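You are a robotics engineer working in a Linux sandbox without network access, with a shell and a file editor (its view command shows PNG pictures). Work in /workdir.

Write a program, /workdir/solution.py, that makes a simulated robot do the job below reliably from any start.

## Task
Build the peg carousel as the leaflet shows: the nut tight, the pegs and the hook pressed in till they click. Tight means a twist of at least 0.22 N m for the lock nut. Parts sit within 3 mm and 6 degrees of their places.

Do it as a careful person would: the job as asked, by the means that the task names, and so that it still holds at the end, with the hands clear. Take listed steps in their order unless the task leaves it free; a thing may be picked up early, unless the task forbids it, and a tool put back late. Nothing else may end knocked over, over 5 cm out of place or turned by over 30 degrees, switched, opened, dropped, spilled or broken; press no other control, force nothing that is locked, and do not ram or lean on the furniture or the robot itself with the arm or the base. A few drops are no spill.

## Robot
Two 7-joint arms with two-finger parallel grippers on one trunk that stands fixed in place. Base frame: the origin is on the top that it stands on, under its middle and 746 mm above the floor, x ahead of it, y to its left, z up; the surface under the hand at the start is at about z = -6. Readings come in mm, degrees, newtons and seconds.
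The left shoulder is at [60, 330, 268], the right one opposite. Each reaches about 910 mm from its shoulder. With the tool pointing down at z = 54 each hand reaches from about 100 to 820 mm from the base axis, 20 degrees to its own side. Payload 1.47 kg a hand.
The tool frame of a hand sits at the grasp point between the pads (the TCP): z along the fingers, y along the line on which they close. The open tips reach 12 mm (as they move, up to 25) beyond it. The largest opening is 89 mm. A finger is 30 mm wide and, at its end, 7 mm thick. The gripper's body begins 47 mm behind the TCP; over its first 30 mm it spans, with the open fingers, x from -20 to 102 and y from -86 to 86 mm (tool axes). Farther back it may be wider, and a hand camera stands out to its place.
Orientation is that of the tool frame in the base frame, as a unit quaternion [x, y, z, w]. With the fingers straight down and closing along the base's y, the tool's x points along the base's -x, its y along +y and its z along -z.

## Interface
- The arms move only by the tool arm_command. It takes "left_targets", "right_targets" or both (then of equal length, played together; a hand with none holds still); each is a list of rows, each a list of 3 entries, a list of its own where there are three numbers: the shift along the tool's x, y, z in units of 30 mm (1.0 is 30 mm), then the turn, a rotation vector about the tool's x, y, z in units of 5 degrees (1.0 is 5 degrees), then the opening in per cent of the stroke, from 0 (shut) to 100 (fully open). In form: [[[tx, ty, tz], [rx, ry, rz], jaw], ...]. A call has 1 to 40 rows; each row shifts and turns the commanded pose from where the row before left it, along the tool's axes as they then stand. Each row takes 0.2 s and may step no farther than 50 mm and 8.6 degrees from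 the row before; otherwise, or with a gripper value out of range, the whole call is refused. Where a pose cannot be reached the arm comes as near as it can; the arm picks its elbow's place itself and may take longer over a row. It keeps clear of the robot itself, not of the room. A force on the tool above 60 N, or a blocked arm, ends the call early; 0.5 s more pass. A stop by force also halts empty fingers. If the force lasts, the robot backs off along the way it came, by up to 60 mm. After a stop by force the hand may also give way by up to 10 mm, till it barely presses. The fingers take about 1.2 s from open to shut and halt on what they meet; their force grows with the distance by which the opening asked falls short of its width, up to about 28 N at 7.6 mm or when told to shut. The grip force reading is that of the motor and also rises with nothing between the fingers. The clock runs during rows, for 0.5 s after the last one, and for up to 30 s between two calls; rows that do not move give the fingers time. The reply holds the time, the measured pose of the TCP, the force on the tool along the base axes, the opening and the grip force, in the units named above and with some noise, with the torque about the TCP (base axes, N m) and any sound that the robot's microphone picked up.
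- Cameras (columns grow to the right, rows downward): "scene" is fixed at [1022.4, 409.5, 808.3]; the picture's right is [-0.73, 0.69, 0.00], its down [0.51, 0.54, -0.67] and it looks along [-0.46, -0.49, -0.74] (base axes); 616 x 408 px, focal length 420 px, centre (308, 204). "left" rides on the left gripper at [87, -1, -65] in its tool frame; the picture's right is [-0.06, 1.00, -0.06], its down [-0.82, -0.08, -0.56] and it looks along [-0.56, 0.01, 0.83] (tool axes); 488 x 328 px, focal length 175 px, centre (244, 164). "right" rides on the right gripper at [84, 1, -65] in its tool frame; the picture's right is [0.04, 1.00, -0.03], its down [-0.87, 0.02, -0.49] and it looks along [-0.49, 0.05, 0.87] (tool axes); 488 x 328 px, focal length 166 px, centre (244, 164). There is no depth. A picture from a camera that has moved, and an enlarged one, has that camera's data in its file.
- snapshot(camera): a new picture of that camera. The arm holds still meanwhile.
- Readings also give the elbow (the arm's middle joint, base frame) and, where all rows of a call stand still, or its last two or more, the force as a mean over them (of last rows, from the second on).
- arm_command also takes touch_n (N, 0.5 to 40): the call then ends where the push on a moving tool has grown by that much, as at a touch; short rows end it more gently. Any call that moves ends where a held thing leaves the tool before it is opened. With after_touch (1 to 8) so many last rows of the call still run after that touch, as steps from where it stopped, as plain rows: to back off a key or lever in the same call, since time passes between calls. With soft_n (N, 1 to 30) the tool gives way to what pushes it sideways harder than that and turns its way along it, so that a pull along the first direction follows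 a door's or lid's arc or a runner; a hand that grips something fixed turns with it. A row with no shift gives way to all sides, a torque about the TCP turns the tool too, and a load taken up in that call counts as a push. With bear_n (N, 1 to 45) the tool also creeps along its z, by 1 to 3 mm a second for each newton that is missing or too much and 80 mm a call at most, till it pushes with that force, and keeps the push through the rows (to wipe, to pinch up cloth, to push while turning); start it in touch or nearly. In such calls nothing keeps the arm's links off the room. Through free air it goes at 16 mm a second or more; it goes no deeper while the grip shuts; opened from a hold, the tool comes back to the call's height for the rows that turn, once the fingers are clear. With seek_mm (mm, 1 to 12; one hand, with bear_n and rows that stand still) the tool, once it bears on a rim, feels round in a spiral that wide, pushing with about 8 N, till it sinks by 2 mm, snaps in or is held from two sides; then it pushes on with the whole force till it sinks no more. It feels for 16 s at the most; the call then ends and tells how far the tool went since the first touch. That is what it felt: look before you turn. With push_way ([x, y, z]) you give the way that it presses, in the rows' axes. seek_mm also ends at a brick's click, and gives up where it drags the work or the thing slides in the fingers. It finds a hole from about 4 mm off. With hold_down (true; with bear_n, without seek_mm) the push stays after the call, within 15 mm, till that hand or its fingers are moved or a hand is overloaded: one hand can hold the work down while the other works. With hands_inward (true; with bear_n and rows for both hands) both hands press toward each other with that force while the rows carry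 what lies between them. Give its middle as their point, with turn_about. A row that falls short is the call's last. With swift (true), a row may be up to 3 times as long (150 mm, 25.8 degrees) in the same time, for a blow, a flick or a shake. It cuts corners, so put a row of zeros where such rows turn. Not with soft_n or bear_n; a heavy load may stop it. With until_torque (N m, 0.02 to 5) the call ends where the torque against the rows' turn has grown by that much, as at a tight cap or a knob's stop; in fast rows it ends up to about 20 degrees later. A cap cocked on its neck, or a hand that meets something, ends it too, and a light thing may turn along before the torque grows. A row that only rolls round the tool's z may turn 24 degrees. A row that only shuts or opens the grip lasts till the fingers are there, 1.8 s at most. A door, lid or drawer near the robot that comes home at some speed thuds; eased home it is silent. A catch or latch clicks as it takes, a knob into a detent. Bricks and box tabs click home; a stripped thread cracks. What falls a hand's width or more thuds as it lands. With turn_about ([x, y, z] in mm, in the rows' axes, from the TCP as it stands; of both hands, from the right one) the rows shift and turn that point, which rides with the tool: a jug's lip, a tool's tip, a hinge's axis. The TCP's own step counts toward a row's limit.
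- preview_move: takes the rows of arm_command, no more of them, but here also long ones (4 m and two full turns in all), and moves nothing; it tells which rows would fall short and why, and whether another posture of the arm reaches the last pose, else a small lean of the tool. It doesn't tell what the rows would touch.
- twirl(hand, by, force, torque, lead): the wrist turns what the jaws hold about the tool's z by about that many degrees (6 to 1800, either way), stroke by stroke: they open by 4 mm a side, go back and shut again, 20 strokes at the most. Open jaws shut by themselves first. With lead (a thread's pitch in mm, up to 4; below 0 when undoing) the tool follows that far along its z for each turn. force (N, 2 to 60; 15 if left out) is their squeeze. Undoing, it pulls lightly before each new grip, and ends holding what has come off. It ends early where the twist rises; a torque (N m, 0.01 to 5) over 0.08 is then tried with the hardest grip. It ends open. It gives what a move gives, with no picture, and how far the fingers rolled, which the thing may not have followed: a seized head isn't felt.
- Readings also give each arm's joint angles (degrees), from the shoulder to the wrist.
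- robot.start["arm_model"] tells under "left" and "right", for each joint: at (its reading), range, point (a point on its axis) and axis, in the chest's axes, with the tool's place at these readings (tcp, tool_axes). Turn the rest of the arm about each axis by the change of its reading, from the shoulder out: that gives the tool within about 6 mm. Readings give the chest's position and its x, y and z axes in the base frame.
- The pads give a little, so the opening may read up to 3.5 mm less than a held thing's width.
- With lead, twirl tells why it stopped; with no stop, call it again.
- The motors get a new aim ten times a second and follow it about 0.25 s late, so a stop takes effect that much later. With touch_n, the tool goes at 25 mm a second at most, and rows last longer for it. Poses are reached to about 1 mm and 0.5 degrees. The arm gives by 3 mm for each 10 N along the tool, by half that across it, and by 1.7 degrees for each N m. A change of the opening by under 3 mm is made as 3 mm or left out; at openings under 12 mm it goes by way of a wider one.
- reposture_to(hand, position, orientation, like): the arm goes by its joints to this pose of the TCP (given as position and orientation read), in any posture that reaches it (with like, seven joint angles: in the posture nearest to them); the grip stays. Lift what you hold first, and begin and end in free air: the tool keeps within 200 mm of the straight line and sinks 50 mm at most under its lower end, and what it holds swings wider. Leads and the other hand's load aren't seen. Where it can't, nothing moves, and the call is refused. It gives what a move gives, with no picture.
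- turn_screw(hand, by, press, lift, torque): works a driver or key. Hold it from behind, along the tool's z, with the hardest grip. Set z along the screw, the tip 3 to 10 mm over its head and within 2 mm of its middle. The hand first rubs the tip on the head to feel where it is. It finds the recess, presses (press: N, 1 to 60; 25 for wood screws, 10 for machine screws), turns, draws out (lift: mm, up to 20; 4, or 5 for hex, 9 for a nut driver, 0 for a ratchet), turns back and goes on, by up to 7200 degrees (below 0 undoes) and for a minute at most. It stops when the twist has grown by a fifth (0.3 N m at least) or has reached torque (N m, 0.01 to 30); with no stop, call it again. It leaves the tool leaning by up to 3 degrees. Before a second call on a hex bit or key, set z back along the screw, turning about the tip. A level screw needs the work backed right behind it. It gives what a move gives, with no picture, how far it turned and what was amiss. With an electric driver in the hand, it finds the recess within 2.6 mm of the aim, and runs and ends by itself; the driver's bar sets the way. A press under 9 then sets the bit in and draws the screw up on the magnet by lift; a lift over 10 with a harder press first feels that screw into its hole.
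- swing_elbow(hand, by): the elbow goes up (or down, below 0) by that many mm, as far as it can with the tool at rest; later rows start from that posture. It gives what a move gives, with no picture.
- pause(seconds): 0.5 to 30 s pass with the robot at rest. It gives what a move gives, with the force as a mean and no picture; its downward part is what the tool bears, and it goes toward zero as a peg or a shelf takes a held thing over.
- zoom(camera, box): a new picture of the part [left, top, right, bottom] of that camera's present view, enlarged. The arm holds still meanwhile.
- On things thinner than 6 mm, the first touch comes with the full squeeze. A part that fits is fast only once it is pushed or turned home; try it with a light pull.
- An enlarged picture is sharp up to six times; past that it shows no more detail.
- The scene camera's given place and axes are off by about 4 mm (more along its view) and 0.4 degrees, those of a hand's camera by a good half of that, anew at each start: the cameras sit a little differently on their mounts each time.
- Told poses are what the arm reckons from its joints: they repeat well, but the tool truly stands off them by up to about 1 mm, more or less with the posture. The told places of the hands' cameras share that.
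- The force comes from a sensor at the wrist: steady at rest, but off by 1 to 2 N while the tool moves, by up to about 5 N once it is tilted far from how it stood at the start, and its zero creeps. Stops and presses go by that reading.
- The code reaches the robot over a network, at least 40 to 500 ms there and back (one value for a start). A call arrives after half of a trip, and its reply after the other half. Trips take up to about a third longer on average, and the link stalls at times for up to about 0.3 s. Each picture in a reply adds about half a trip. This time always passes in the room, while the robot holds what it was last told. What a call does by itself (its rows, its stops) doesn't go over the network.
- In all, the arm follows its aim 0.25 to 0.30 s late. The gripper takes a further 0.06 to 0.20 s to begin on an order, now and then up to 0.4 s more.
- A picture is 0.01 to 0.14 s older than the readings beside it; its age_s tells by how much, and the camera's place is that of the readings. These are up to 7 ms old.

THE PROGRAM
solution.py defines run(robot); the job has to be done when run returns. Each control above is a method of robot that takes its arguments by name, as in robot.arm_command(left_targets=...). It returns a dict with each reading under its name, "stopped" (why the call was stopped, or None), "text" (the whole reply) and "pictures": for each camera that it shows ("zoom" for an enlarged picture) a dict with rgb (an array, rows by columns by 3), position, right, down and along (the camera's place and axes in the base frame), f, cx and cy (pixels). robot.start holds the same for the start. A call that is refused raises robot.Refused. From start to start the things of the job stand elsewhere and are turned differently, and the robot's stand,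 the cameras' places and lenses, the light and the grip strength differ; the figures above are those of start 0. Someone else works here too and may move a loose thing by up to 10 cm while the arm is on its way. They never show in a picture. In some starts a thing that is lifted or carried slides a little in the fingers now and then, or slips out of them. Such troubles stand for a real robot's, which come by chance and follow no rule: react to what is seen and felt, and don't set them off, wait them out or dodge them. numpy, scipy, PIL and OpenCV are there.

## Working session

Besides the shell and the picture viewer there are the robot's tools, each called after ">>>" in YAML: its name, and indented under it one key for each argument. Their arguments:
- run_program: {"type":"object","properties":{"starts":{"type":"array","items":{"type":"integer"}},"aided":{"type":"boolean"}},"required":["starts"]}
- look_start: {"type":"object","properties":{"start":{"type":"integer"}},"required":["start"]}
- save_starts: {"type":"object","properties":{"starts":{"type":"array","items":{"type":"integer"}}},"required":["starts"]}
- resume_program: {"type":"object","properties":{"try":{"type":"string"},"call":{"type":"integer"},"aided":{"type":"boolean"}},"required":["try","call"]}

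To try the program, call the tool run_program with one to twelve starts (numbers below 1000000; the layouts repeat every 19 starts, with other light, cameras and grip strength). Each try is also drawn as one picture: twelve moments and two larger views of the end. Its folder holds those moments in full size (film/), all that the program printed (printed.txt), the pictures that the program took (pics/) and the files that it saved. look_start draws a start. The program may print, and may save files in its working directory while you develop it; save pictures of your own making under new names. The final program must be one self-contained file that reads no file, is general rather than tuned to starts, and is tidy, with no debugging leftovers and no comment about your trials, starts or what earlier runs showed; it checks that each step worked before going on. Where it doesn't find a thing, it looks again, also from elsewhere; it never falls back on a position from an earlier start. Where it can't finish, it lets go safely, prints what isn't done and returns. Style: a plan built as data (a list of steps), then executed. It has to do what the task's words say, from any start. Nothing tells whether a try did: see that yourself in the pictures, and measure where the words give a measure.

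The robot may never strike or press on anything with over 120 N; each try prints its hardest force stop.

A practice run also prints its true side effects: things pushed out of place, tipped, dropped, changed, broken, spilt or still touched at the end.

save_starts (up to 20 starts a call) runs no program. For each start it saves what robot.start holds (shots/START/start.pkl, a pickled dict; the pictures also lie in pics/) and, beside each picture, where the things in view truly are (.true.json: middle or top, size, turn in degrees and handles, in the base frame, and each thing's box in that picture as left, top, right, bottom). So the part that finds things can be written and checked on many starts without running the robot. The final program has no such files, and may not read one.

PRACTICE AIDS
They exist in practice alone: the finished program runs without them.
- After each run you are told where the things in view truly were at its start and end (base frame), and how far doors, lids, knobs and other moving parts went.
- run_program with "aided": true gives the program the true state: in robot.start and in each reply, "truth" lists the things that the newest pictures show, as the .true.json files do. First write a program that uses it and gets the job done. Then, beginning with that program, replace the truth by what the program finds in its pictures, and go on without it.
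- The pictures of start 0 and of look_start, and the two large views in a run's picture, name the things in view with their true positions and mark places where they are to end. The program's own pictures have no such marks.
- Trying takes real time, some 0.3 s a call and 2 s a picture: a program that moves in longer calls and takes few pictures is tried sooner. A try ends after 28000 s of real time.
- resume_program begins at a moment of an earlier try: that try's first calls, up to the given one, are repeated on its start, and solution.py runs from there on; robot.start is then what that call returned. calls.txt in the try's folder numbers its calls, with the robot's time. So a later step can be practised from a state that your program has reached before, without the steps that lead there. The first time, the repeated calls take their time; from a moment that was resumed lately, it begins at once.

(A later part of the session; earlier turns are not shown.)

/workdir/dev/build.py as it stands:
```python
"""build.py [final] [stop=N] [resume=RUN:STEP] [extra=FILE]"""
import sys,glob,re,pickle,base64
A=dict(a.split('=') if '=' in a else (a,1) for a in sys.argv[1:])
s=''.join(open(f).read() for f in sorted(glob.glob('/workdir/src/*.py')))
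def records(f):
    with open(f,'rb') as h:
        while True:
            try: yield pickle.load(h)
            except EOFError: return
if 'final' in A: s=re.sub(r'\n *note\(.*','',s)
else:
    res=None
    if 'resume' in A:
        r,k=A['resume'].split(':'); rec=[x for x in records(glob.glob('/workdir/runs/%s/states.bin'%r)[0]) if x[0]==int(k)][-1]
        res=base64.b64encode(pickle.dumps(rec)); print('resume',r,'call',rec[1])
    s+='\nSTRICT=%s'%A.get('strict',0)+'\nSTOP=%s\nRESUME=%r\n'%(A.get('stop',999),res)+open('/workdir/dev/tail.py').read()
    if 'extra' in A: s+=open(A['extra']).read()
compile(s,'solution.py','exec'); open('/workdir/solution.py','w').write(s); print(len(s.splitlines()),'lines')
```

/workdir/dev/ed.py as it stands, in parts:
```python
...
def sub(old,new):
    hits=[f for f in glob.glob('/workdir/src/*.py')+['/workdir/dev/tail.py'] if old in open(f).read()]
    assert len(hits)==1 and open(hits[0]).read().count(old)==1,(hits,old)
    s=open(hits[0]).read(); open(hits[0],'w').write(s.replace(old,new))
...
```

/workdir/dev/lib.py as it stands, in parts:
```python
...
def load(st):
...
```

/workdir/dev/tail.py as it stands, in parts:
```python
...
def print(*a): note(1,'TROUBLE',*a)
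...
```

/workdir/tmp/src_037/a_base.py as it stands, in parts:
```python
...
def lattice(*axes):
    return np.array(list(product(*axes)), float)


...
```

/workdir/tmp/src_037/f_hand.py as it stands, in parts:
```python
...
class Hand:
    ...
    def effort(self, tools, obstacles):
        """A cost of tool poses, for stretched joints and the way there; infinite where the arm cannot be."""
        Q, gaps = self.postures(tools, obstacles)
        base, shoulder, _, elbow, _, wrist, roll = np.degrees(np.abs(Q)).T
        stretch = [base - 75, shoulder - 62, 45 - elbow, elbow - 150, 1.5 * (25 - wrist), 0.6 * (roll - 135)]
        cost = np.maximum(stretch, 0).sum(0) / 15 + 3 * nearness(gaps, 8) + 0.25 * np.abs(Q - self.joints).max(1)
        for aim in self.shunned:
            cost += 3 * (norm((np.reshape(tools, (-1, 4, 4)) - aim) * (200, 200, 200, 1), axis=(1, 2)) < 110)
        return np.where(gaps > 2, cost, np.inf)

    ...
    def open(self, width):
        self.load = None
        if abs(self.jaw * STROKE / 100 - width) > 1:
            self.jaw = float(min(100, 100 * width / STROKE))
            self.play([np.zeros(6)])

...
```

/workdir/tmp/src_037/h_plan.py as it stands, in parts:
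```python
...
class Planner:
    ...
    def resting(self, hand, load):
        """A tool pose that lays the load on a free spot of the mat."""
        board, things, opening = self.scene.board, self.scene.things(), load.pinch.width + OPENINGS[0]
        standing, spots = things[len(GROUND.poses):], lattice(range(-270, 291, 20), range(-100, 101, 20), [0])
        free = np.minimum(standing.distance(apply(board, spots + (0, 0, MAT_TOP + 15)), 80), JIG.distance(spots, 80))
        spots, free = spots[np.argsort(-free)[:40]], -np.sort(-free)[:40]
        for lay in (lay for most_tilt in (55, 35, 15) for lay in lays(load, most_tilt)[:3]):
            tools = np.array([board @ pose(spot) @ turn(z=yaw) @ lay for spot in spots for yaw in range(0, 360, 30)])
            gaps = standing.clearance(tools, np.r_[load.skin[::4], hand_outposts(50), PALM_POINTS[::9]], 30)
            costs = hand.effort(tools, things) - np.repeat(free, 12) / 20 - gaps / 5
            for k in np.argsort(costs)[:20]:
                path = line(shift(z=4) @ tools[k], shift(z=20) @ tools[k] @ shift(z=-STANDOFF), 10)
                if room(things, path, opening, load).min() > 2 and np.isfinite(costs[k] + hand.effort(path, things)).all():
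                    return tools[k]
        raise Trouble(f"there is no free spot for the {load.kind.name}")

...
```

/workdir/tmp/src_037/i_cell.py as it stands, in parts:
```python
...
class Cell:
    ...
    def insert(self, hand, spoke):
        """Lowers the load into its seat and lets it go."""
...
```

```bash
cd /workdir && sed -n 1,290p src/i_cell.py
```

```text
# ---------------------------------------------------------------- the robot at work

# Areas of the board, as ranges of x and y: its two halves, and the nooks in which a part can hide.
HALVES = (((-30, 420), (-205, 240)), ((-460, 30), (-205, 240)))
NOOKS = (((-140, 140), (-140, 140)), ((140, 360), (-110, 30)), ((140, 360), (40, 210)))
NUT_STROKE = 240
TIGHT, TWIST = 0.22, 0.4   # the least twist for the nut, and the one aimed at (N m)
TAPS = [shift(x, y) for x, y in ((0, 0), (1.1, 0), (-0.6, 1), (-0.6, -1), (0.6, 1), (-1.1, 0), (0.6, -1), (0, 0))]
WIGGLE = [angle * np.eye(6)[axis] for axis in (4, 3, 5, 4) for angle in (2, 0, -2, -2, 0, 2)]


class Cell:
    """Both hands, and what they can do."""

    def __init__(self, robot):
        self.link = Link(robot)
        self.hands = [Hand(self.link, side) for side in ("left", "right")]
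        self.scene = self.planner = None
        self.expected = sum(kind.count for kind in KINDS)

    def set_board(self, board):
        """Begins the scene. Until the table has been surveyed, the room over it and round the leaflet is kept clear."""
        leaflet = glimpse_leaflet(board, self.link.robot.start["pictures"]["scene"])
        self.scene = Scene(board, [box(900, 900, (TABLE_TOP, 0)).at(board)]
                           + [leaflet.at(pose(x * board[:3, 0])) for x in (-15, 15)])
        self.planner = Planner(self.scene, self.hands)
        for hand in self.hands:
            hand.walls = BEYOND.at(board)

    # ------------------------------------------------------------ moving

    def travel(self, hand, goal):
        """Takes a hand to a pose in free air; if need be, by steps aside and by way of the air over the hub or its post."""
        hand.leave()
        hand.aim, overhead = goal, pose(self.scene.board[:3, 3] + (0, 0, 170), goal[:3, :3])
        if self.swing(hand, goal):
            return
        post = self.planner.post(hand)
        for _ in range(5):
            if self.swing(hand, overhead) or self.swing(hand, post):
                break
            hand.move(self.planner.sidestep(hand), touch_n=5)
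        if not (self.swing(hand, goal) or self.swing(hand, post) and self.swing(hand, goal)):
            raise Trouble(f"the {hand.side} arm has no free way")

    def swing(self, hand, goal):
        """Swings an arm to a pose; tells whether there was a way."""
        if norm(untwist(inv(hand.pose) @ goal)) > 12:
            route = self.planner.route(hand, goal)
            if route is None:
                return False
            hand.settle(route[0], 6)
            hand.jump(*route[1:])
        hand.settle(goal, 3)
        return True

    def retire(self, hand):
        """Takes a hand to its post. If it has no straight way there, the other goes to its own first."""
        other, post = self.planner.other(hand), self.planner.post(hand)
        hand.leave()
        if not self.swing(hand, post):
            self.swing(other, self.planner.post(other))
        self.travel(hand, post)

    def come_in(self, hand):
        """Brings a hand in that is near or past the table's end; from past it, high over what may stand there."""
        board = self.scene.board
        here = inv(board) @ hand.pose
        x, y, z = here[:3, 3]
        if x > 500:
            hand.open(0)
            over = [(700, z, 0, 0), (700, max(z, 400), 10, 0), (680, 530, 30, 0), (470, 520, 20, 40)]
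            for x, z, tilt, yaw in over if x > 595 else [(480, z, 0, 0)]:
                hand.settle(board @ shift(x, y, z) @ turn(y=-tilt) @ turn(z=-yaw) @ pose(axes=here[:3, :3]), 6, touch_n=6)

    def make_way(self, hand):
        self.retire(self.planner.other(hand))

    def stand_clear(self):
        for hand in self.hands:
            hand.leave()
        for hand in sorted(self.hands, key=lambda hand: -hand.sign * hand.pose[1, 3]):
            self.retire(hand)

    # ------------------------------------------------------------ looking

    def find_hub(self):
        """Looks for the hub's white top, from where the hands are and then from farther out."""
        middle = np.array([550, 0, -6 - TABLE_TOP])
        for ahead, hand in product((0, 70, 70), self.hands):
            if hand.sign * hand.pose[1, 3] < 420:
                hand.settle(shift(ahead, 0.3 * ahead * hand.sign) @ hand.pose, 3)
            photo = hand.photograph(middle[None], margin=1000)
            quality, board = spot_hub(photo, middle, 380, 2, range(60, 120, 10))
            note(1, 'hub spotted', quality, board[:3, 3])
            if quality > 0.78:
                self.set_board(board)
                self.come_in(self.hands[0])
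                return self.stand_clear()
        raise Trouble("the hub is not in view")

    def calibrate(self):
        """Fits the hub's pose, and the errors of both cameras and both arms, to pictures from many sides."""
        near, sightings = self.scene.hub[:3, 3], []
        for k, hand in enumerate(self.hands):
            outward, whites = heading(near - hand.shoulder), []
            views = [hand.facing(near, distance, outward + hand.sign * azimuth, polar)
                     for distance, azimuth, polar in ((230, 120, 55), (180, 110, 20), (230, 0, -15), (180, -110, 20))]
            for view in views + [self.planner.post(hand)]:
                if np.isfinite(hand.effort(view, self.scene.things())[0]):
                    self.travel(hand, view)
                    photo = hand.photograph(near[None], margin=55)
                    T, white, quality = measure_hub(photo, near)
                    note(2, 'sighting', quality)
                    if quality > 0.75:
                        sightings.append((k, photo.T, inv(photo.T) @ T))
                        whites.append(white)
            if len(whites) < 3:
                raise Trouble(f"the {hand.side} camera does not show the hub clearly")
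            hand.white = np.median(whites, 0)

        def unpack(x):
            return pose(x[:3]) @ turn(z=x[3]), [(pose(v[:3]), twist(v[3:])) for v in x[4:].reshape(2, 9)]

        def misfit(x):
            board, errors = unpack(x)
            left = np.array([untwist(inv(board) @ errors[k][0] @ camera @ errors[k][1] @ seen)
                             for k, camera, seen in sightings])
            left[:, 5] = wrap(left[:, 5], 60)
            return np.r_[(left / (0.4, 0.4, 0.4, 0.5, 0.5, 0.15)).ravel(),
                         x[4:] / np.tile((0.5, 0.5, 0.5, 2, 2, 6, 0.25, 0.25, 0.25), 2)]

        first = sightings[0][1] @ sightings[0][2]
        fit = least_squares(misfit, np.r_[first[:3, 3], heading(first[:, 0]), np.zeros(18)])
        note(1, 'calibrated', fit.x, fit.fun.std())
        board, errors = unpack(fit.x)
        self.set_board(board)
        for hand, error in zip(self.hands, errors):
            hand.arm_error, hand.camera_error = error

    def look(self, hand, points, distance, count, tiles=1):
        """Photos of the points from several sides."""
        self.make_way(hand)
        hand.leave()
        hand.open(STROKE)
        photos = []
        for _ in range(3 * count):
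            try:
                self.travel(hand, self.planner.vantage(hand, points, distance, photos))
            except Trouble:
                note(1, 'TROUBLE vantage')
                hand.shunned += [hand.aim] * 3
                continue
            photos.append(hand.photograph(points, tiles, 25))
            if len(photos) == count:
                return photos
        raise Trouble(f"the {hand.side} hand has too few places to look from")

    def watch(self, points):
        """A photo of the points by each hand, from where it is."""
        return [hand.photograph(points).behind(self.planner.other(hand).shape) for hand in self.hands]

    def inspect(self):
        self.scene.inspect(self.watch(np.concatenate([arm.skin for arm in self.scene.arms.values()])))

    def survey(self, *areas):
        """Looks over areas of the board, checks the loose parts known there and finds the others."""
        scene, albums, is_first = self.scene, [], len(areas) > 1
        for area in areas:
            low, high = np.transpose(area)
            hand, size = self.hands[int(sum(area[0]) < 0)], norm(high - low)
            floor = apply(scene.board, lattice(*np.linspace(low + 25, high - 25, 15).T, [MAT_TOP + 8]))
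            albums.append(self.look(hand, floor[scene.jig.distance(floor) > 2], 130 + 0.4 * size, 4, 1 + int(size > 400)))
            if hand.wood is None:
                hand.white, hand.wood = learn_palette(scene.board, [photo.behind(scene.jig) for photo in albums[-1]])
            for photo in albums[-1]:
                photo.white, photo.wood = hand.white, hand.wood
        if is_first:
            photos = sum(albums, [])
            scene.furniture = [find_leaflet(scene.board, photos)]
            scene.furniture += find_cloth(scene.board, [photo.behind(scene.solids) for photo in photos])
        for area, photos in zip(areas, albums):
            region = box(*area, 200).at(scene.board)
            for part in [part for part in scene.loose if region.distance(part.middle) < 0]:
                scene.confirm(part, photos)
            photos = [photo.behind(scene.things(*scene.loose)) for photo in photos]
            note(1, 'survey', area, keep=(area, photos, scene))
            scene.loose += find_racked(scene.board, photos, scene.parts)
            for kind in (HOOK, ARM, YELLOW, RED, NUT):
                scene.loose += search(kind, scene, area, photos)
        note(1, 'found', [sum(part.kind is kind for part in scene.parts) for kind in KINDS])

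    def survey_round(self, part):
        x, y, _ = apply(inv(self.scene.board), part.middle)
        self.survey(((x - 140, x + 140), np.clip((y - 140, y + 140), *HALVES[0][1])))

    def take_stock(self, kind):
        """Searches on as long as a part has gone missing or none of this kind is at hand."""
        scene = self.scene
        for area in NOOKS + HALVES:
            if len(scene.parts) < self.expected or not any(part.kind is kind for part in scene.loose):
                self.survey(area)
        self.expected = len(scene.parts)

    def follow(self, part, photos, **options):
        """Updates a loose part's pose and tells how it has changed."""
        before = part.T
        if not self.scene.confirm(part, photos, **options):
            self.survey_round(part)
            raise Trouble(f"the {part.kind.name} is no longer where it was seen")
        return part.T @ inv(before)

    def examine(self, part):
        """Takes a close look at a part that lies about."""
        if not part.racked:
            self.follow(part, self.look(self.planner.by_side(part)[0], part.skin[::4], 210, 2))

    def check_seat(self, part, spoke):
        """Tells whether a part sits in its seat, and if so counts it as built in."""
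        scene, kind = self.scene, part.kind
        photos = self.watch(np.r_[part.skin, scene.hub_corners])
        T = scene.refit(part, photos, slack=(2, 2, 4, 3, 3, 4), shape=kind.top)
        if T is None or abs(T[2, 3] - part.T[2, 3]) > 4:
            return False
        scene.built[kind, spoke], part.racked = part, True
        scene.inspect(photos)
        return True

    def check_grip(self, hand, photos):
        """Measures how the load lies in the fingers."""
        load, tool = hand.load, hand.pose
        play = 5 if load.pinch.is_round else 1
        T = self.scene.refit(Part(load.kind, tool @ load.T), photos, slack=(5, 0.6, 5, play, 15, play),
                             reaches=(9, 7, 5, 3, 2, 1.5, 1), pivot=tool @ pose((load.T @ load.pinch.frame)[:3, 3]))
        if T is None:
            raise Trouble(f"the {load.kind.name} does not lie in the fingers as it was taken")
        load.T = inv(tool) @ T

    # ------------------------------------------------------------ handling

    def take(self, part, reach):
        """Picks a loose part up, and returns the hand that holds it."""
        hand, middle = reach.hand, part.middle
        note(1, 'take', part.kind.name, apply(inv(self.scene.board), middle), hand.side, 'cost', reach.cost, 'w', reach.load.pinch.width, reach.opening, 'tilt', arccos(-reach.way[-1][2, 2]), len(reach.way), len(reach.exit), truth=part)
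        part.misses += 1
        self.make_way(hand)
        self.travel(hand, reach.way[0])
        hand.open(reach.opening)
        change = self.follow(part, [hand.photograph(part.skin)], slack=(4, 4, 0.05, 0.05, 0.05, 6), pivot=pose(middle))
        if norm(part.middle - middle) > 5:
            raise Trouble(f"the {part.kind.name} has been moved")
        hand.enter(change @ reach.way)
        hand.grasp(part, reach.load.pinch)
        self.scene.loose.remove(part)
        hand.exit = list(change @ reach.exit)
        hand.leave()
        return hand

    def fetch(self, part, seat):
        """Looks at a part and picks it up, after many misses with any grip; if it lies badly, frees it instead."""
        self.examine(part)
        reach = self.planner.pick(part, seat if part.misses < 4 else None)
        if reach is None or (part.misses > 2 and not part.racked):
            part.misses = 0 if reach else part.misses + 1
            self.free(part)
        return self.take(part, reach)

    def free(self, part):
        """Does one thing toward getting at a part: lays a neighbour aside, or rakes the part into the open."""
        planner, name = self.planner, part.kind.name
        neighbour = planner.in_the_way(part, Planner.pick)
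        raking = None if neighbour else planner.raking(part)
        if raking:
            self.rake(part, *raking)
            raise Trouble(f"the {name} had to be raked out first")
        neighbour = neighbour or planner.in_the_way(part, Planner.raking)
        if neighbour is None:
            raise Trouble(f"the fingers cannot get at the {name}")
        self.examine(neighbour)
        reach = planner.pick(neighbour)
        if reach:
            self.put_down(self.take(neighbour, reach))
        raise Trouble(f"a {neighbour.kind.name} lay in the way of the {name}")

    def rake(self, part, hand, reach, on_top, way):
        """Draws a part along with the shut fingers, or with an arm borrowed from the hub."""
        note(1, 'rake', part.kind.name, hand.side, bool(reach), on_top, (inv(self.scene.board) @ way)[2:, :3, 3])
        if reach:
```

```bash
cd /workdir && sed -n 290,540p src/i_cell.py && cat src/j_run.py
```

```text
        if reach:
            arm = self.scene.built.pop(LAST_ARM)
            self.scene.loose.append(arm)
            self.take(arm, reach)
            self.check_grip(hand, self.watch(apply(hand.pose, hand.load.skin)))
            way = way @ reach.load.T @ inv(hand.load.T)
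        self.make_way(hand)
        self.travel(hand, way[0])
        if not reach:
            hand.open(0)
        hand.enter(way[:4])
        if on_top:
            hand.move(shift(z=-6) @ hand.pose, touch_n=3)
            hand.move(shift(z=-2.5) @ hand.pose)
        hand.move(way[4] @ inv(way[3]) @ hand.pose, touch_n=8 if on_top else 6)
        hand.exit[0] = way[1] @ inv(way[4]) @ hand.pose
        hand.leave()
        if reach:
            self.put_down(hand)
        self.survey_round(part)

    def hand_over(self, giver, seat):
        """Passes the load to the other hand, which takes it so that it can seat it."""
        load, meeting = giver.load, self.planner.meeting(giver, giver.load, seat)
        if meeting is None:
            raise Trouble(f"the {load.kind.name} has to be taken anew")
        place, reach = meeting
        taker, planned = reach.hand, Part(load.kind, place @ load.T)
        note(1, 'handover', apply(inv(self.scene.board), place[:3, 3]), place[:3, 2], reach.way[0][:3, 2], reach.cost)
        self.travel(giver, place)
        taker.open(reach.opening)
        self.travel(taker, reach.way[0])
        self.check_grip(giver, self.watch(planned.skin))
        part = Part(load.kind, giver.pose @ load.T)
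        way = part.T @ inv(planned.T) @ reach.way
        if (room(giver.shape, way, reach.opening).min() < 0
                or taker.arm_room(self.scene.things(), taker.chain.follow(taker.joints, way)).min() < 1):
            raise Trouble(f"the {load.kind.name} has slid too far to be passed on")
        taker.enter(way)
        taker.grasp(part, reach.load.pinch)
        giver.open(load.pinch.width + OPENINGS[0])
        taker.exit, giver.exit = [], [giver.pose @ shift(z=-STANDOFF)]
        giver.leave()
        return taker

    def put_down(self, hand):
        """Lays the load on a free spot of the mat."""
        hand.leave()
        self.make_way(hand)
        load, tool = hand.load, self.planner.resting(hand, hand.load)
        self.travel(hand, shift(z=20) @ tool @ shift(z=-STANDOFF))
        hand.exit = [hand.pose]
        if not hand.move(shift(z=8) @ tool, touch_n=3):
            hand.move(shift(z=-1) @ tool, touch_n=3)
        self.scene.loose.append(Part(load.kind, hand.pose @ load.T))
        hand.open(load.pinch.width + OPENINGS[0])
        hand.leave()

    def insert(self, hand, spoke):
        """Lowers the load into its seat and lets it go."""
        scene, load, kind = self.scene, hand.load, hand.load.kind
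        place = self.planner.seating(hand, load, scene.seat(kind, spoke))
        if place is None:
            raise Trouble(f"the {kind.name} cannot be seated as it is held")
        spin, clicks = inv(scene.seat(kind, spoke)) @ place, self.link.clicks

        def above(height):
            return shift(z=height) @ scene.seat(kind, spoke) @ spin @ inv(load.T)

        def height():
            return (hand.pose @ load.T - scene.seat(kind, spoke))[2, 3]

        self.make_way(hand)
        self.travel(hand, above(kind.entry + 36))
        hand.move(above(kind.entry + 18), touch_n=5)
        photos = self.watch(np.r_[apply(hand.pose, load.skin), apply(place, kind.skin), scene.hub_corners])
        self.check_grip(hand, photos)
        scene.inspect([photo.behind(load.bulk.at(hand.pose)) for photo in photos])
        hand.exit = [above(max(kind.entry, 15) + HOVER)]
        for aside in TAPS:
            hand.settle(aside @ above(kind.entry + 3), 0.35, touch_n=4)
            hand.move(aside @ above(-0.5), touch_n=4)
            note(1, 'lowered', height(), (hand.pose @ load.T - scene.seat(kind, spoke))[:2, 3], hand.reading('contact_force'))
            if height() < 0.6 * kind.entry:
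                break
        down = (-hand.pose[2, :3]).tolist()
        if height() > 2:
            hand.play(np.zeros((5, 6)), bear_n=9, push_way=down, **({"seek_mm": 3} if height() > 0.6 * kind.entry else {}))
            note(1, 'sought', height(), (hand.pose @ load.T - scene.seat(kind, spoke))[:2, 3])
        if 2 < height() < kind.entry - 4:
            hand.play(WIGGLE, bear_n=14, push_way=down)
            note(1, 'wiggled', height(), (hand.pose @ load.T - scene.seat(kind, spoke))[:2, 3])
        if height() > 4:
            raise Trouble(f"the {kind.name} does not go into its seat")
        hand.open(load.pinch.width + RELEASE)
        hand.leave()
        if not self.check_seat(Part(kind, scene.seat(kind, spoke) @ spin, clicked=self.link.clicks > clicks), spoke):
            raise Trouble(f"the {kind.name} does not sit in its seat")

    # ------------------------------------------------------------ the steps of the job

    def place(self, kind, spoke=0):
        """Fetches a part and sets it into its seat, unless it is there already."""
        scene = self.scene
        if len(scene.parts) < self.expected and (kind, spoke) not in scene.built:
            self.stand_clear()
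            self.check_seat(Part(kind, scene.seat(kind, spoke)), spoke)
        if (kind, spoke) in scene.built:
            return
        self.take_stock(kind)
        wanted, seat = [part for part in scene.loose if part.kind is kind], scene.seat(kind, spoke)
        if not wanted:
            raise Trouble(f"no {kind.name} is to be seen")
        hand = self.fetch(self.planner.easiest(wanted), seat)
        if self.planner.seating(hand, hand.load, seat) is None:
            hand = self.hand_over(hand, seat)
        self.insert(hand, spoke)

    def clear_gap(self):
        """Lays aside the parts that the last arm would shut in between its end and the rack."""
        scene = self.scene
        arm = Part(ARM, scene.seat(*LAST_ARM) @ shift(3, 0, 3))
        for part in list(scene.loose):
            if part.kind is not ARM and not part.racked and arm.bulk.distance(part.skin, 80).min() < 80:
                if not self.planner.without(scene.loose, arm).pick(part):
                    self.put_down(self.fetch(part, None))

    def uncover(self):
        """Frees the parts that lie too far under the rack for the fingers, while an arm can still serve as a rake."""
        scene = self.scene
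        self.place(*LAST_ARM)
        self.take_stock(NUT)
        for part in scene.loose:
            if not part.racked and scene.jig.distance(part.skin + (0, 0, 48)).min() < 0:
                self.examine(part)
                if self.planner.is_trapped(part):
                    self.free(part)

    def tighten(self):
        """One hand keeps the carousel from turning while the other screws the nut down and twists it tight."""
        scene, nut = self.scene, self.scene.built[NUT, 0]
        hand, middle, astride = self.planner.screwing()
        helper = self.planner.other(hand)
        note(1, 'screwing', hand.side, arccos(-astride[2, 2]), apply(inv(scene.board), astride[:3, 3]))
        self.make_way(hand)
        self.travel(hand, shift(z=HOVER) @ middle @ turn(z=-NUT_STROKE / 2))
        self.travel(helper, astride @ shift(z=-STANDOFF))
        helper.open(38)
        helper.enter([helper.pose, astride])
        helper.open(26.5)
        hand.exit, felt = [hand.pose], [0]
        left = (nut.T[2, 3] - scene.hub[2, 3] - NUT_HOME) / LEAD * 360
        while max(felt) < TWIST and len(felt) < 4 and left > -1400:
            start = middle @ turn(z=-NUT_STROKE / 2)
            hand.open(46)
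            hand.roll(-NUT_STROKE / 2 - untwist(inv(middle) @ hand.pose)[5], 24)
            hand.settle(start, 1, touch_n=5)
            zero = hand.reading("torque")[2]
            hand.open(0)
            if abs(hand.width - 35) > 3:
                raise Trouble("the fingers do not hold the nut by its knob")
            if hand.roll(NUT_STROKE, 24 if left > 2 * NUT_STROKE else 6, bear_n=3, until_torque=0.12):
                felt.append(hand.wrench(TWIST, zero))
            left -= NUT_STROKE
            middle[2, 3] = hand.pose[2, 3]
            note(1, 'stroke', left, middle[2, 3] - scene.hub[2, 3] - 5 - tip(36), helper.reading('contact_force'))
        hand.open(46)
        helper.open(38)
        hand.exit = [shift(z=HOVER) @ hand.pose]
        self.stand_clear()
        photos = self.watch(apply(scene.hub, lattice((-120, 120), (-120, 120), [0])))
        nut.T = scene.hub @ shift(z=NUT_HOME + 1)
        scene.inspect(photos)
        T = scene.refit(nut, photos, slack=(1, 1, 6, 0.1, 0.1, 0.1))
        if T is not None:
            nut.T = T
        if max(felt) < 1.15 * TIGHT or nut.T[2, 3] - scene.hub[2, 3] > NUT_HOME + 2:
            raise Trouble("the nut is not down and tight")

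    def press(self, kind, spoke=0):
        """Presses a part in with the fingertips till it clicks. Outer pegs would tip the carousel: it is held down."""
        scene, part = self.scene, self.scene.built[kind, spoke]
        if part.clicked:
            return
        stands = self.planner.pressing(part, [scene.built[YELLOW, (spoke + k) % 6] for k in (2, 3, 4) if kind is RED])
        if len(stands) == 1:
            self.make_way(stands[0][0])
        else:
            self.stand_clear()
        planned = [rest.T for _, rest, _ in stands]
        for hand, _, tool in stands:
            self.travel(hand, shift(z=HOVER + 45 * (kind is HOOK)) @ tool)
            hand.open(22 * (kind is HOOK))
        self.inspect()
        clicks = self.link.clicks
        for (hand, rest, tool), before in zip(stands, planned):
            tool = pose(rest.T[:3, 3] - before[:3, 3]) @ tool
            hand.rest_on(tool, 14 * (rest is not part))
        for force in (16, 28, 40):
            hand.move(pose(45 * hand.plumb) @ hand.pose, touch_n=force)
            note(1, 'pressed', force, (hand.pose - tool)[:3, 3], [h.reading('contact_force') for h in self.hands])
            part.clicked = self.link.clicks > clicks
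            if part.clicked:
                break
        hand.open(22 * (kind is HOOK))
        for hand, _, _ in reversed(stands):
            hand.leave()
        if not part.clicked:
            raise Trouble(f"the {kind.name} did not click")

    def straighten(self, spoke):
        """Sets an arm straight in its socket: the fingers shut where its end belongs, while the hub is held down."""
        scene = self.scene
        self.stand_clear()
        self.inspect()
        if scene.askew(spoke) < 1:
            return
        (holder, _, tool), astride = self.planner.straightening(spoke)
        hand = self.planner.other(holder)
        holder.open(0)
        hand.open(ASTRIDE)
        self.travel(hand, scene.seat(ARM, spoke) @ astride @ shift(z=-STANDOFF))
        self.travel(holder, shift(z=HOVER) @ tool)
        holder.rest_on(tool, 18)
        self.inspect()
        note(1, 'straighten', spoke, hand.side, arccos(-astride[2, 2]), heading(scene.hub[:, 0]), np.array([scene.askew(k) for k in range(6)]))
        hand.enter([hand.pose, scene.seat(ARM, spoke) @ astride])
        hand.open(0)
        hand.open(ASTRIDE)
        scene.arms[spoke].T = scene.seat(ARM, spoke)
        self.stand_clear()
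        self.inspect()
        note(1, 'straightened', heading(scene.hub[:, 0]), np.array([scene.askew(k) for k in range(6)]))
        if scene.askew(spoke) > 1.5:
            raise Trouble("the arm is not yet straight")

    def recover(self):
        """After a trouble: both hands back to free air, and empty."""
        for hand in sorted(self.hands, key=lambda hand: hand.load is not None):
            hand.shunned.append(hand.aim)
            if hand.load is None and hand.jaw == 0 and hand.width > 2:
                hand.open(hand.width + OPENINGS[0])
            hand.leave()
        for hand in self.hands:
            if hand.load:
                self.put_down(hand)


# ---------------------------------------------------------------- the plan

Step = namedtuple("Step", "name action arguments", defaults=[()])
SPOKES = (3, 4, 2, 5, 1, 0)
ATTEMPTS = 20


def each_spoke(name, action, kind):
    return [Step(f"{name} {kind.name} {count}", action, (kind, spoke)) for count, spoke in enumerate(SPOKES, 1)]


PLAN = [
    Step("find the hub", Cell.find_hub),
    Step("measure the hub", Cell.calibrate),
    Step("find the parts", Cell.survey, HALVES),
    *each_spoke("set in", Cell.place, ARM)[:-1],
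    Step("clear the gap beside the rack", Cell.clear_gap),
    Step("set in the last arm", Cell.place, LAST_ARM),
    Step("free what lies under the rack", Cell.uncover),
    Step("set the lock nut on", Cell.place, (NUT,)),
    Step("tighten the lock nut", Cell.tighten),
    *each_spoke("set in", Cell.place, YELLOW),
    *each_spoke("press in", Cell.press, YELLOW),
    *each_spoke("set in", Cell.place, RED),
    *each_spoke("press in", Cell.press, RED),
    Step("set the hook on", Cell.place, (HOOK,)),
    Step("press the hook in", Cell.press, (HOOK,)),
    *(Step(f"straighten arm {count}", Cell.straighten, (spoke,)) for count, spoke in enumerate(SPOKES, 1)),
    Step("take the hands away", Cell.stand_clear),
]


def attempt(cell, step):
    """Tries a step till it works; tells whether it did. A measurement with too little in view counts as a trouble."""
    for hand in cell.hands:
        hand.shunned.clear()
    for count in range(ATTEMPTS):
        try:
            if count or step is PLAN[-1]:
                cell.recover()
            step.action(cell, *step.arguments)
            return True
        except (Trouble, ValueError, LookupError, cv2.error) as trouble:
            note(1, '' if isinstance(trouble, Trouble) else 'EXC ' + traceback.format_exc())
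            print(f"{step.name}: {trouble}")
    return False


def run(robot):
    cell = Cell(robot)
    for index, step in enumerate(PLAN):
        if not attempt(cell, step):
            if cell.scene:
                attempt(cell, PLAN[-1])
            print("Not done:", ", ".join(step.name for step in PLAN[index:]))
            return
    print("The carousel is built.")
```

```bash
cd /workdir && cat src/a_base.py && cat dev/ed.py && cat tmp/r3.py
```

```text
"""Builds the peg carousel: arms, lock nut, yellow pegs, red pegs, hook.

Lengths are in mm, angles in degrees; poses are 4x4 matrices in the base frame.
"""
from collections import namedtuple
from copy import copy
from dataclasses import dataclass
from functools import cached_property, lru_cache, partial
from itertools import islice, product

import cv2
import numpy as np
from numpy.linalg import inv, norm
from scipy.optimize import least_squares
from scipy.spatial.transform import Rotation


class Trouble(Exception):
    """A step did not work out."""


# ---------------------------------------------------------------- poses

def pose(position=(0, 0, 0), axes=np.eye(3)):
    out = np.eye(4)
    out[:3, :3], out[:3, 3] = axes, position
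    return out


def shift(x=0.0, y=0.0, z=0.0):
    return pose((x, y, z))


def twist(v):
    """The pose with shift v[:3] and rotation vector v[3:6]."""
    return pose(v[:3], cv2.Rodrigues(np.radians(np.asarray(v[3:6], float)))[0])


def turn(x=0.0, y=0.0, z=0.0):
    return twist((0, 0, 0, x, y, z))


def untwist(T):
    return np.r_[T[:3, 3], np.degrees(Rotation.from_matrix(T[:3, :3]).as_rotvec())]


def apply(T, points):
    return np.asarray(points, float) @ T[:3, :3].T + T[:3, 3]


def heading(v):
    return np.degrees(np.arctan2(v[1], v[0]))


def wrap(angle, period=360):
    return (angle + period / 2) % period - period / 2


def arccos(c):
    return np.degrees(np.arccos(np.clip(c, -1, 1)))


def line(a, b, pitch):
    """Poses on the straight way from one pose to another, both included."""
    way = untwist(inv(a) @ b)
    return np.array([a @ twist(way * t) for t in np.linspace(0, 1, int(norm(way * (1, 1, 1, 2, 2, 2)) / pitch) + 2)])


def nearness(gap, wanted):
    """A cost that grows from 0 to 1 as a gap shrinks below what is wanted."""
    return np.maximum(1 - gap / wanted, 0)


def lattice(*axes):
    return np.array(list(product(*axes)), float)


DOWN = turn(y=180)


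# ---------------------------------------------------------------- arm kinematics

def read_pose(reply, side):
    return pose(reply[side + "_position"], Rotation.from_quat(reply[side + "_orientation"]).as_matrix())


class Chain:
    """Forward and inverse kinematics of one arm, for many postures at once (radians)."""

    WRIST = 247

    def __init__(self, start, side):
        model, chest = start["arm_model"][side], np.array(start["chest axes"])
        self.zero = np.radians(model["at"])
        self.low, self.high = np.radians(model["range"]).T
        self.points = np.array(model["point"]) @ chest + start["chest position"]
        self.axes = np.array(model["axis"]) @ chest
        self.axes /= norm(self.axes, axis=1)[:, None]
        self.cross = [np.cross(np.eye(3), axis) for axis in self.axes]
        self.tool = read_pose(start, side)

    def forward(self, Q):
        """Tool poses, and each joint's point and axis."""
        T = np.tile(np.eye(4), (len(Q), 1, 1))
        R, t = T[:, :3, :3], T[:, :3, 3]
        points, axes = np.zeros((2, len(Q), 7, 3))
        for j, K in enumerate(self.cross):
            points[:, j], axes[:, j] = R @ self.points[j] + t, R @ self.axes[j]
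            a = (Q[:, j] - self.zero[j])[:, None, None]
            R = R @ (np.eye(3) + np.sin(a) * K + (1 - np.cos(a)) * (K @ K))
            t = points[:, j] - R @ self.points[j]
        T[:, :3, :3], T[:, :3, 3] = R, t
        return T @ self.tool, points, axes

    def solve(self, goals, swivel=0.0):
        """Postures for tool poses, with the elbow up or swivelled aside, and which of them are well within reach."""
        goals = np.reshape(goals, (-1, 4, 4))
        if len(goals) == 0:
            return np.zeros((0, 7)), np.zeros(0, bool)
        wrist = goals[:, :3, 3] - self.WRIST * goals[:, :3, 2] - self.points[0]
        Q = np.tile(np.radians([0, 10, 0, 80, 0, 70, 0]), (len(goals), 1))
        Q[:, 0] = np.arctan2(wrist[:, 1], wrist[:, 0]) * self.axes[0, 2]
        rest = self.forward(Q)[0][:, :3, :3].transpose(0, 2, 1) @ goals[:, :3, :3]
        Q[:, 6] = np.arctan2(rest[:, 1, 0] - rest[:, 0, 1], rest[:, 0, 0] + rest[:, 1, 1])
        Q[:, 6] *= np.sign(self.axes[6] @ self.tool[:3, 2])
        return self.descend(Q, goals, swivel, 22)

    def follow(self, joints, goals):
        """The postures in which straight moves from one posture to these tool poses end."""
        return self.descend(np.tile(joints, (len(goals), 1)), np.asarray(goals), 0, 0)[0]

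    def descend(self, Q, goals, swivel, easing):
        """Steps postures toward tool poses; so many of the first steps also ease the elbow toward its swivel."""
        for i in range(30):
            T, points, axes = self.forward(Q)
            spin = Rotation.from_matrix(goals[:, :3, :3] @ T[:, :3, :3].transpose(0, 2, 1)).as_rotvec()
            error = np.c_[(goals[:, :3, 3] - T[:, :3, 3]) / 300, spin]
            J = np.concatenate([np.cross(axes, T[:, None, :3, 3] - points) / 300, axes], 2)
            ease = ((0, 0, swivel, 0, 0, 0, 0) - Q) * (0, 0, 0.3, 0, 0.05, 0, 0) * (i < easing)
            left = error - np.einsum("njk,nj->nk", J, ease)
            step = ease + (J @ np.linalg.solve(J.transpose(0, 2, 1) @ J + 2e-3 * np.eye(6), left[..., None]))[..., 0]
            Q += step / np.maximum(1, np.abs(step).max(1) / 0.3)[:, None]
            Q[:, 6] = wrap(Q[:, 6], 2 * np.pi)
            Q[:, :6] = np.clip(Q[:, :6], self.low[:6] + np.radians([8, 8, 8, 25, 8, 8]), self.high[:6] - np.radians(8))
        return Q, (norm(error, axis=1) < 0.003) & (np.abs(Q[:, 6]) < self.high[6] - np.radians(15))
import glob
def sub(old,new):
    hits=[f for f in glob.glob('/workdir/src/*.py')+['/workdir/dev/tail.py'] if old in open(f).read()]
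    assert len(hits)==1 and open(hits[0]).read().count(old)==1,(hits,old)
    s=open(hits[0]).read(); open(hits[0],'w').write(s.replace(old,new))
def between(a,b,new):
    """replace from a (incl.) up to b (excl.)"""
    hits=[f for f in glob.glob('/workdir/src/*.py')+['/workdir/dev/tail.py'] if a in open(f).read()]
    assert len(hits)==1 and open(hits[0]).read().count(a)==1,(hits,a)
    s=open(hits[0]).read(); i=s.index(a); j=s.index(b,i+1) if b else len(s); open(hits[0],'w').write(s[:i]+new+s[j:])
import sys; sys.path.insert(0,'/workdir/dev')
import mock,lib
from mock import *
rng=np.random.default_rng(int(sys.argv[1]) if len(sys.argv)>1 else 0)
from collections import Counter
N=Counter();F=Counter(); t0=time.time(); H={}
for run,step in (('036_start30',28),('036_start25',25),('036_start37',4),('036_start22',13)):
    c=state(run,step); m=Mock(c); P=c.planner
    for i in range(36):
        kind=[RED,ARM,RED,HOOK,RED,NUT][i%6]; hand=c.hands[rng.integers(2)]; t=grips(kind)
        pi=int(rng.integers(len(kind.pinches))); ok=np.flatnonzero((t.pinches==pi)); ok=ok[np.argsort(t.costs[ok])[:len(ok)//2+1]]
        k=rng.choice(ok); pinch=kind.pinches[pi]
        T=inv(t.tools[k])@(turn(z=rng.uniform(0,360)) if kind.is_round else np.eye(4))
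        pv=pose((T@pinch.frame)[:3,3]); T=pv@shift(rng.normal(0,1),0,rng.normal(0,1))@turn(y=rng.normal(0,5))@inv(pv)@T
        load=Part(kind,T,pinch); N[kind.name,pi]+=1
        try:
            tool=P.resting(hand,load); s=apply(inv(c.scene.board)@tool,load.skin)
            H.setdefault((kind.name,pi),[]).append((int(s[:,2].min()-MAT_TOP),int(t.groups[k]%1000),*s.mean(0)[:2].astype(int).tolist()))
        except Trouble: F[kind.name,pi]+=1; print(run,kind.name,pi,hand.side,'pitch',t.groups[k]%1000)
print(F,time.time()-t0)
for k in sorted(H): print(k,sorted(H[k])[::-1][:5],len(H[k]))
```

```bash
cd /workdir && diff -r src tmp/src_037 && echo same && python - <<'E'
import pickle
s=pickle.load(open('shots/0/start.pkl','rb'))
for side in ('left','right'): print(side,s['arm_model'][side]['range'],s['arm_model'][side]['at'])
E
grep -n "TABLE_EDGE\|^MAT\|MAT_TOP =" src/*.py | head
```

```text
same
left [[-175.0, 175.0], [-116.0, 118.0], [-175.0, 175.0], [-3.0, 181.0], [-175.0, 175.0], [-95.0, 178.0], [-175.0, 175.0]] [51.02, -33.62, -17.31, 123.82, -9.47, 88.51, -143.27]
right [[-175.0, 175.0], [-116.0, 118.0], [-175.0, 175.0], [-3.0, 181.0], [-175.0, 175.0], [-95.0, 178.0], [-175.0, 175.0]] [61.47, -28.66, -23.83, 124.17, -11.42, 82.5, -138.36]
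src/b_shapes.py:114:MAT_TOP, TABLE_TOP, TABLE_EDGE, STUD_TOP = -60.0, -72.0, -192.0, 32.5
src/e_find.py:171:                and apply(inv(board) @ T, kind.middle)[1] > TABLE_EDGE - 8]
src/h_plan.py:314:            brink = apply(inv(board), part.skin + pull)[:, 1].min() - TABLE_EDGE
```

```bash
cd /workdir && export OMP_NUM_THREADS=1 OPENBLAS_NUM_THREADS=1 && python - <<'E'
import sys; sys.path.insert(0,'dev')
from ed import *
sub("""np.degrees(np.abs(Q)).T
        stretch = [base - 75, shoulder - 62, 45 - elbow, elbow - 150, 1.5 * (25 - wrist), 0.6 * (roll - 135)]""",
"""np.degrees(Q).T
        stretch = [abs(base) - 75, abs(shoulder) - 62, 45 - elbow, elbow - 150, 1.5 * (25 - wrist), 0.6 * (abs(roll) - 135)]""")
sub('''"""A tool pose that lays the load on a free spot of the mat."""''','''"""A tool pose that lays the load on a free spot of the mat, well away from the table's edge."""''')
sub("lattice(range(-270, 291, 20), range(-100, 101, 20), [0])","lattice(range(-270, 291, 20), range(-80, 101, 20), [0])")
E
head -30 dev/lib.py; time python tmp/r3.py 0
```

```text
import glob,pickle,sys,time,os,traceback
for _f in sorted(glob.glob('/workdir/src/*.py')): exec(compile(open(_f).read(),_f,'exec'))
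from PIL import Image
VERBOSE=0
def note(level,*a):
    if level<=VERBOSE: print(*[np.round(x,2) if isinstance(x,(float,np.floating,np.ndarray)) else x for x in a])
np.set_printoptions(suppress=True,linewidth=170,precision=2)
DATA={int(f.split('start')[1].split('/')[0]):f for f in sorted(glob.glob('/workdir/runs/01[234]_*/data.pkl'))}
def save(ims,f,cols,scale=1):
    w=max(i.shape[1] for i in ims);h=max(i.shape[0] for i in ims)
    M=np.zeros((h*((len(ims)+cols-1)//cols),w*cols,3),np.uint8)
    for i,m in enumerate(ims): M[h*(i//cols):h*(i//cols)+m.shape[0],w*(i%cols):w*(i%cols)+m.shape[1]]=m
    if scale!=1: M=cv2.resize(M,None,fx=scale,fy=scale,interpolation=cv2.INTER_AREA if scale<1 else cv2.INTER_CUBIC)
    Image.fromarray(M).save('/workdir/tmp/'+f)
def draw(im,ph,shape,col=(0,255,0),k=1):
    for c in ph.project(shape.corners): cv2.polylines(im,[np.int32(cv2.convexHull(np.float32((c+.5)*k-.5))*8)],True,col,1,cv2.LINE_AA,3)
    return im
def stitch(tiles,fix=np.eye(4),base=np.zeros(3),**kw):
    p=tiles[0]; t=[q['rgb'] for q in tiles]
    rgb=np.vstack([np.hstack(t[:2]),np.hstack(t[2:])]) if len(t)==4 else t[0]
    return Photo(rgb,p['f'],(p['cx'],p['cy']),pose(base)@camera_pose(p)@fix,**kw)
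def load(st):
    d=pickle.load(open(DATA[st],'rb')); x,W=pickle.load(open('/workdir/tmp/cal.pkl','rb'))[st]
    B=pose(x[:3])@turn(z=x[3]); P={'left':[],'right':[],'cal':[]}
    for o in d['out']:
        if o[0] in('survey','cal'):
            h=int(o[1]=='right'); scr=union(JIG.at(B),union(PALM[:3],fingers(STROKE)).at(o[2]))
            P[o[1] if o[0]=='survey' else 'cal'].append(stitch(o[3],twist(x[4+6*h:10+6*h]),x[16+3*h:19+3*h],white=W[h],screens=scr))
        if o[0]=='scene': P['scene']=stitch(o[3])
    for h in('left','right'):
Counter() 86.12103152275085
('arm', 0) [(0, 285, 122, -43), (0, 256, -154, -85), (0, 256, -249, -7), (0, 255, -108, 80), (0, 1, -149, 93)] 5
('arm', 1) [(12, 166, 110, 104), (10, 196, -132, -76), (10, 151, -134, -79), (0, 91, -130, -72), (0, 91, -143, -56)] 7
('arm', 2) [(0, 165, 126, -85), (0, 60, -130, 100), (0, 16, 132, -83)] 3
('arm', 3) [(11, 30, -133, 92), (5, 166, 121, -79), (0, 211, 138, -80), (0, 210, -136, 4)] 4
('arm', 4) [(0, 211, -250, 75), (0, 210, 130, -75), (0, 181, -132, -76), (0, 165, -129, -75), (0, 90, 136, -75)] 5
('hook', 0) [(0, 346, -148, -79), (0, 331, -131, 99), (0, 331, -131, -80), (0, 255, -133, 82), (0, 76, -250, 16)] 6
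('hook', 1) [(35, 136, -225, -81), (10, 226, 126, -76), (8, 76, 133, -63), (6, 301, -150, -84), (0, 300, -151, -75)] 9
('hook', 2) [(48, 151, -245, 38), (3, 300, -151, 24), (0, 345, -130, 101), (0, 286, 111, -84), (0, 271, -134, -81)] 9
('lock nut', 0) [(0, 346, -150, -79), (0, 345, 129, -59), (0, 345, -129, -79), (0, 345, -130, -80), (0, 16, -130, 100)] 11
('lock nut', 1) [(16, 345, -130, -80), (10, 286, -130, -80), (8, 166, 110, 100), (8, 0, -129, 99), (7, 330, -90, 99)] 13
('red peg', 0) [(21, 225, -143, -44), (5, 121, 117, -76), (5, 121, 86, 107), (4, 136, -146, -72), (3, 136, -143, -75)] 28
('red peg', 1) [(6, 226, -122, -79), (6, 121, -125, 53), (4, 165, -122, -79), (4, 121, -126, -72), (2, 121, 126, -72)] 19
('red peg', 2) [(7, 0, 105, -86), (6, 346, 112, -72), (5, 330, -153, -72), (5, 316, 107, -87), (5, 16, -125, 86)] 25
real	1m26.916s
user	1m12.581s
sys	0m14.256s
```

```bash
cd /workdir && export OMP_NUM_THREADS=1 OPENBLAS_NUM_THREADS=1 && cp tmp/cr.out tmp/cr_037.out; python dev/cross.py 'range(1000,1019)' > tmp/cr.out 2>&1; echo done
```

```text
Still running in the background as job /tmp/bash_jobs.1000/1864f9626660 (pid 20666).
```

```bash
cd /workdir && cut -c1-260 tmp/cr.out | tail -40; echo ------; cut -c1-200 tmp/cr_037.out | tail -25
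```

```text
1000 133 45s 
1001 134 82s yellow 6: a red lay in way of yellow
1002 135 61s red 6: a hook lay in way of red
1003 136 59s red 6: a hook lay in way of red
1004 137 55s 
1005 138 72s yellow 6: a red lay in way of yellow | set hook on: no hook is to be seen | FAIL@37 []
1006 139 135s free what lies under rack: a yellow lay in way of red | free what lies under rack: red had to be raked out first
1007 102 31s set hook on: no hook is to be seen | FAIL@37 []
1008 141 41s 
1009 47 50s 
1010 105 54s yellow 6: a hook lay in way of yellow
1011 106 58s free what lies under rack: yellow had to be raked out first
1012 107 58s yellow 5: a hook lay in way of yellow
1013 51 42s 
1014 71 54s 
1015 129 39s 
1016 130 36s set hook on: no hook is to be seen | FAIL@37 []
1017 131 85s free what lies under rack: yellow had to be raked out first | yellow 6: a hook lay in way of yellow
1018 151 58s red 2: right arm has no free way
------
1000 133 46s 
1001 134 83s yellow 6: a red lay in way of yellow
1002 135 60s red 6: a hook lay in way of red
1003 136 67s red 6: a hook lay in way of red
1004 137 61s 
1005 138 75s yellow 6: a red lay in way of yellow | set hook on: no hook is to be seen | FAIL@37 []
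1006 139 142s free what lies under rack: a yellow lay in way of red | free what lies under rack: red had to be raked out first
1007 102 35s set hook on: no hook is to be seen | FAIL@37 []
1008 141 45s 
1009 47 55s 
1010 105 58s yellow 6: a hook lay in way of yellow
1011 106 61s free what lies under rack: yellow had to be raked out first
1012 107 65s yellow 5: a hook lay in way of yellow
1013 51 46s 
1014 71 68s 
1015 129 44s 
1016 130 41s set hook on: no hook is to be seen | FAIL@37 []
1017 131 94s free what lies under rack: yellow had to be raked out first | yellow 6: a hook lay in way of yellow
1018 151 69s red 2: right arm has no free way
```

```bash
cd /workdir && python dev/build.py final && python tmp/lint.py && cp solution.py tmp/final_038.py && cp -r src tmp/src_038 && diff tmp/final_037.py solution.py; python -c "import ast;ast.parse(open('solution.py').read())"; grep -n "note(\|open(\"\|truth\|pickle" solution.py; ls runs | tail -3; df -h /workdir | tail -1
```

```text
2243 lines
947,948c947,948
<         base, shoulder, _, elbow, _, wrist, roll = np.degrees(np.abs(Q)).T
<         stretch = [base - 75, shoulder - 62, 45 - elbow, elbow - 150, 1.5 * (25 - wrist), 0.6 * (roll - 135)]
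---
>         base, shoulder, _, elbow, _, wrist, roll = np.degrees(Q).T
>         stretch = [abs(base) - 75, abs(shoulder) - 62, 45 - elbow, elbow - 150, 1.5 * (25 - wrist), 0.6 * (abs(roll) - 135)]
1580c1580
<         """A tool pose that lays the load on a free spot of the mat."""
---
>         """A tool pose that lays the load on a free spot of the mat, well away from the table's edge."""
1582c1582
<         standing, spots = things[len(GROUND.poses):], lattice(range(-270, 291, 20), range(-100, 101, 20), [0])
---
>         standing, spots = things[len(GROUND.poses):], lattice(range(-270, 291, 20), range(-80, 101, 20), [0])
037_start170
038_start159
039_start159
/dev/vda        252G   24G   58G  29% /
```

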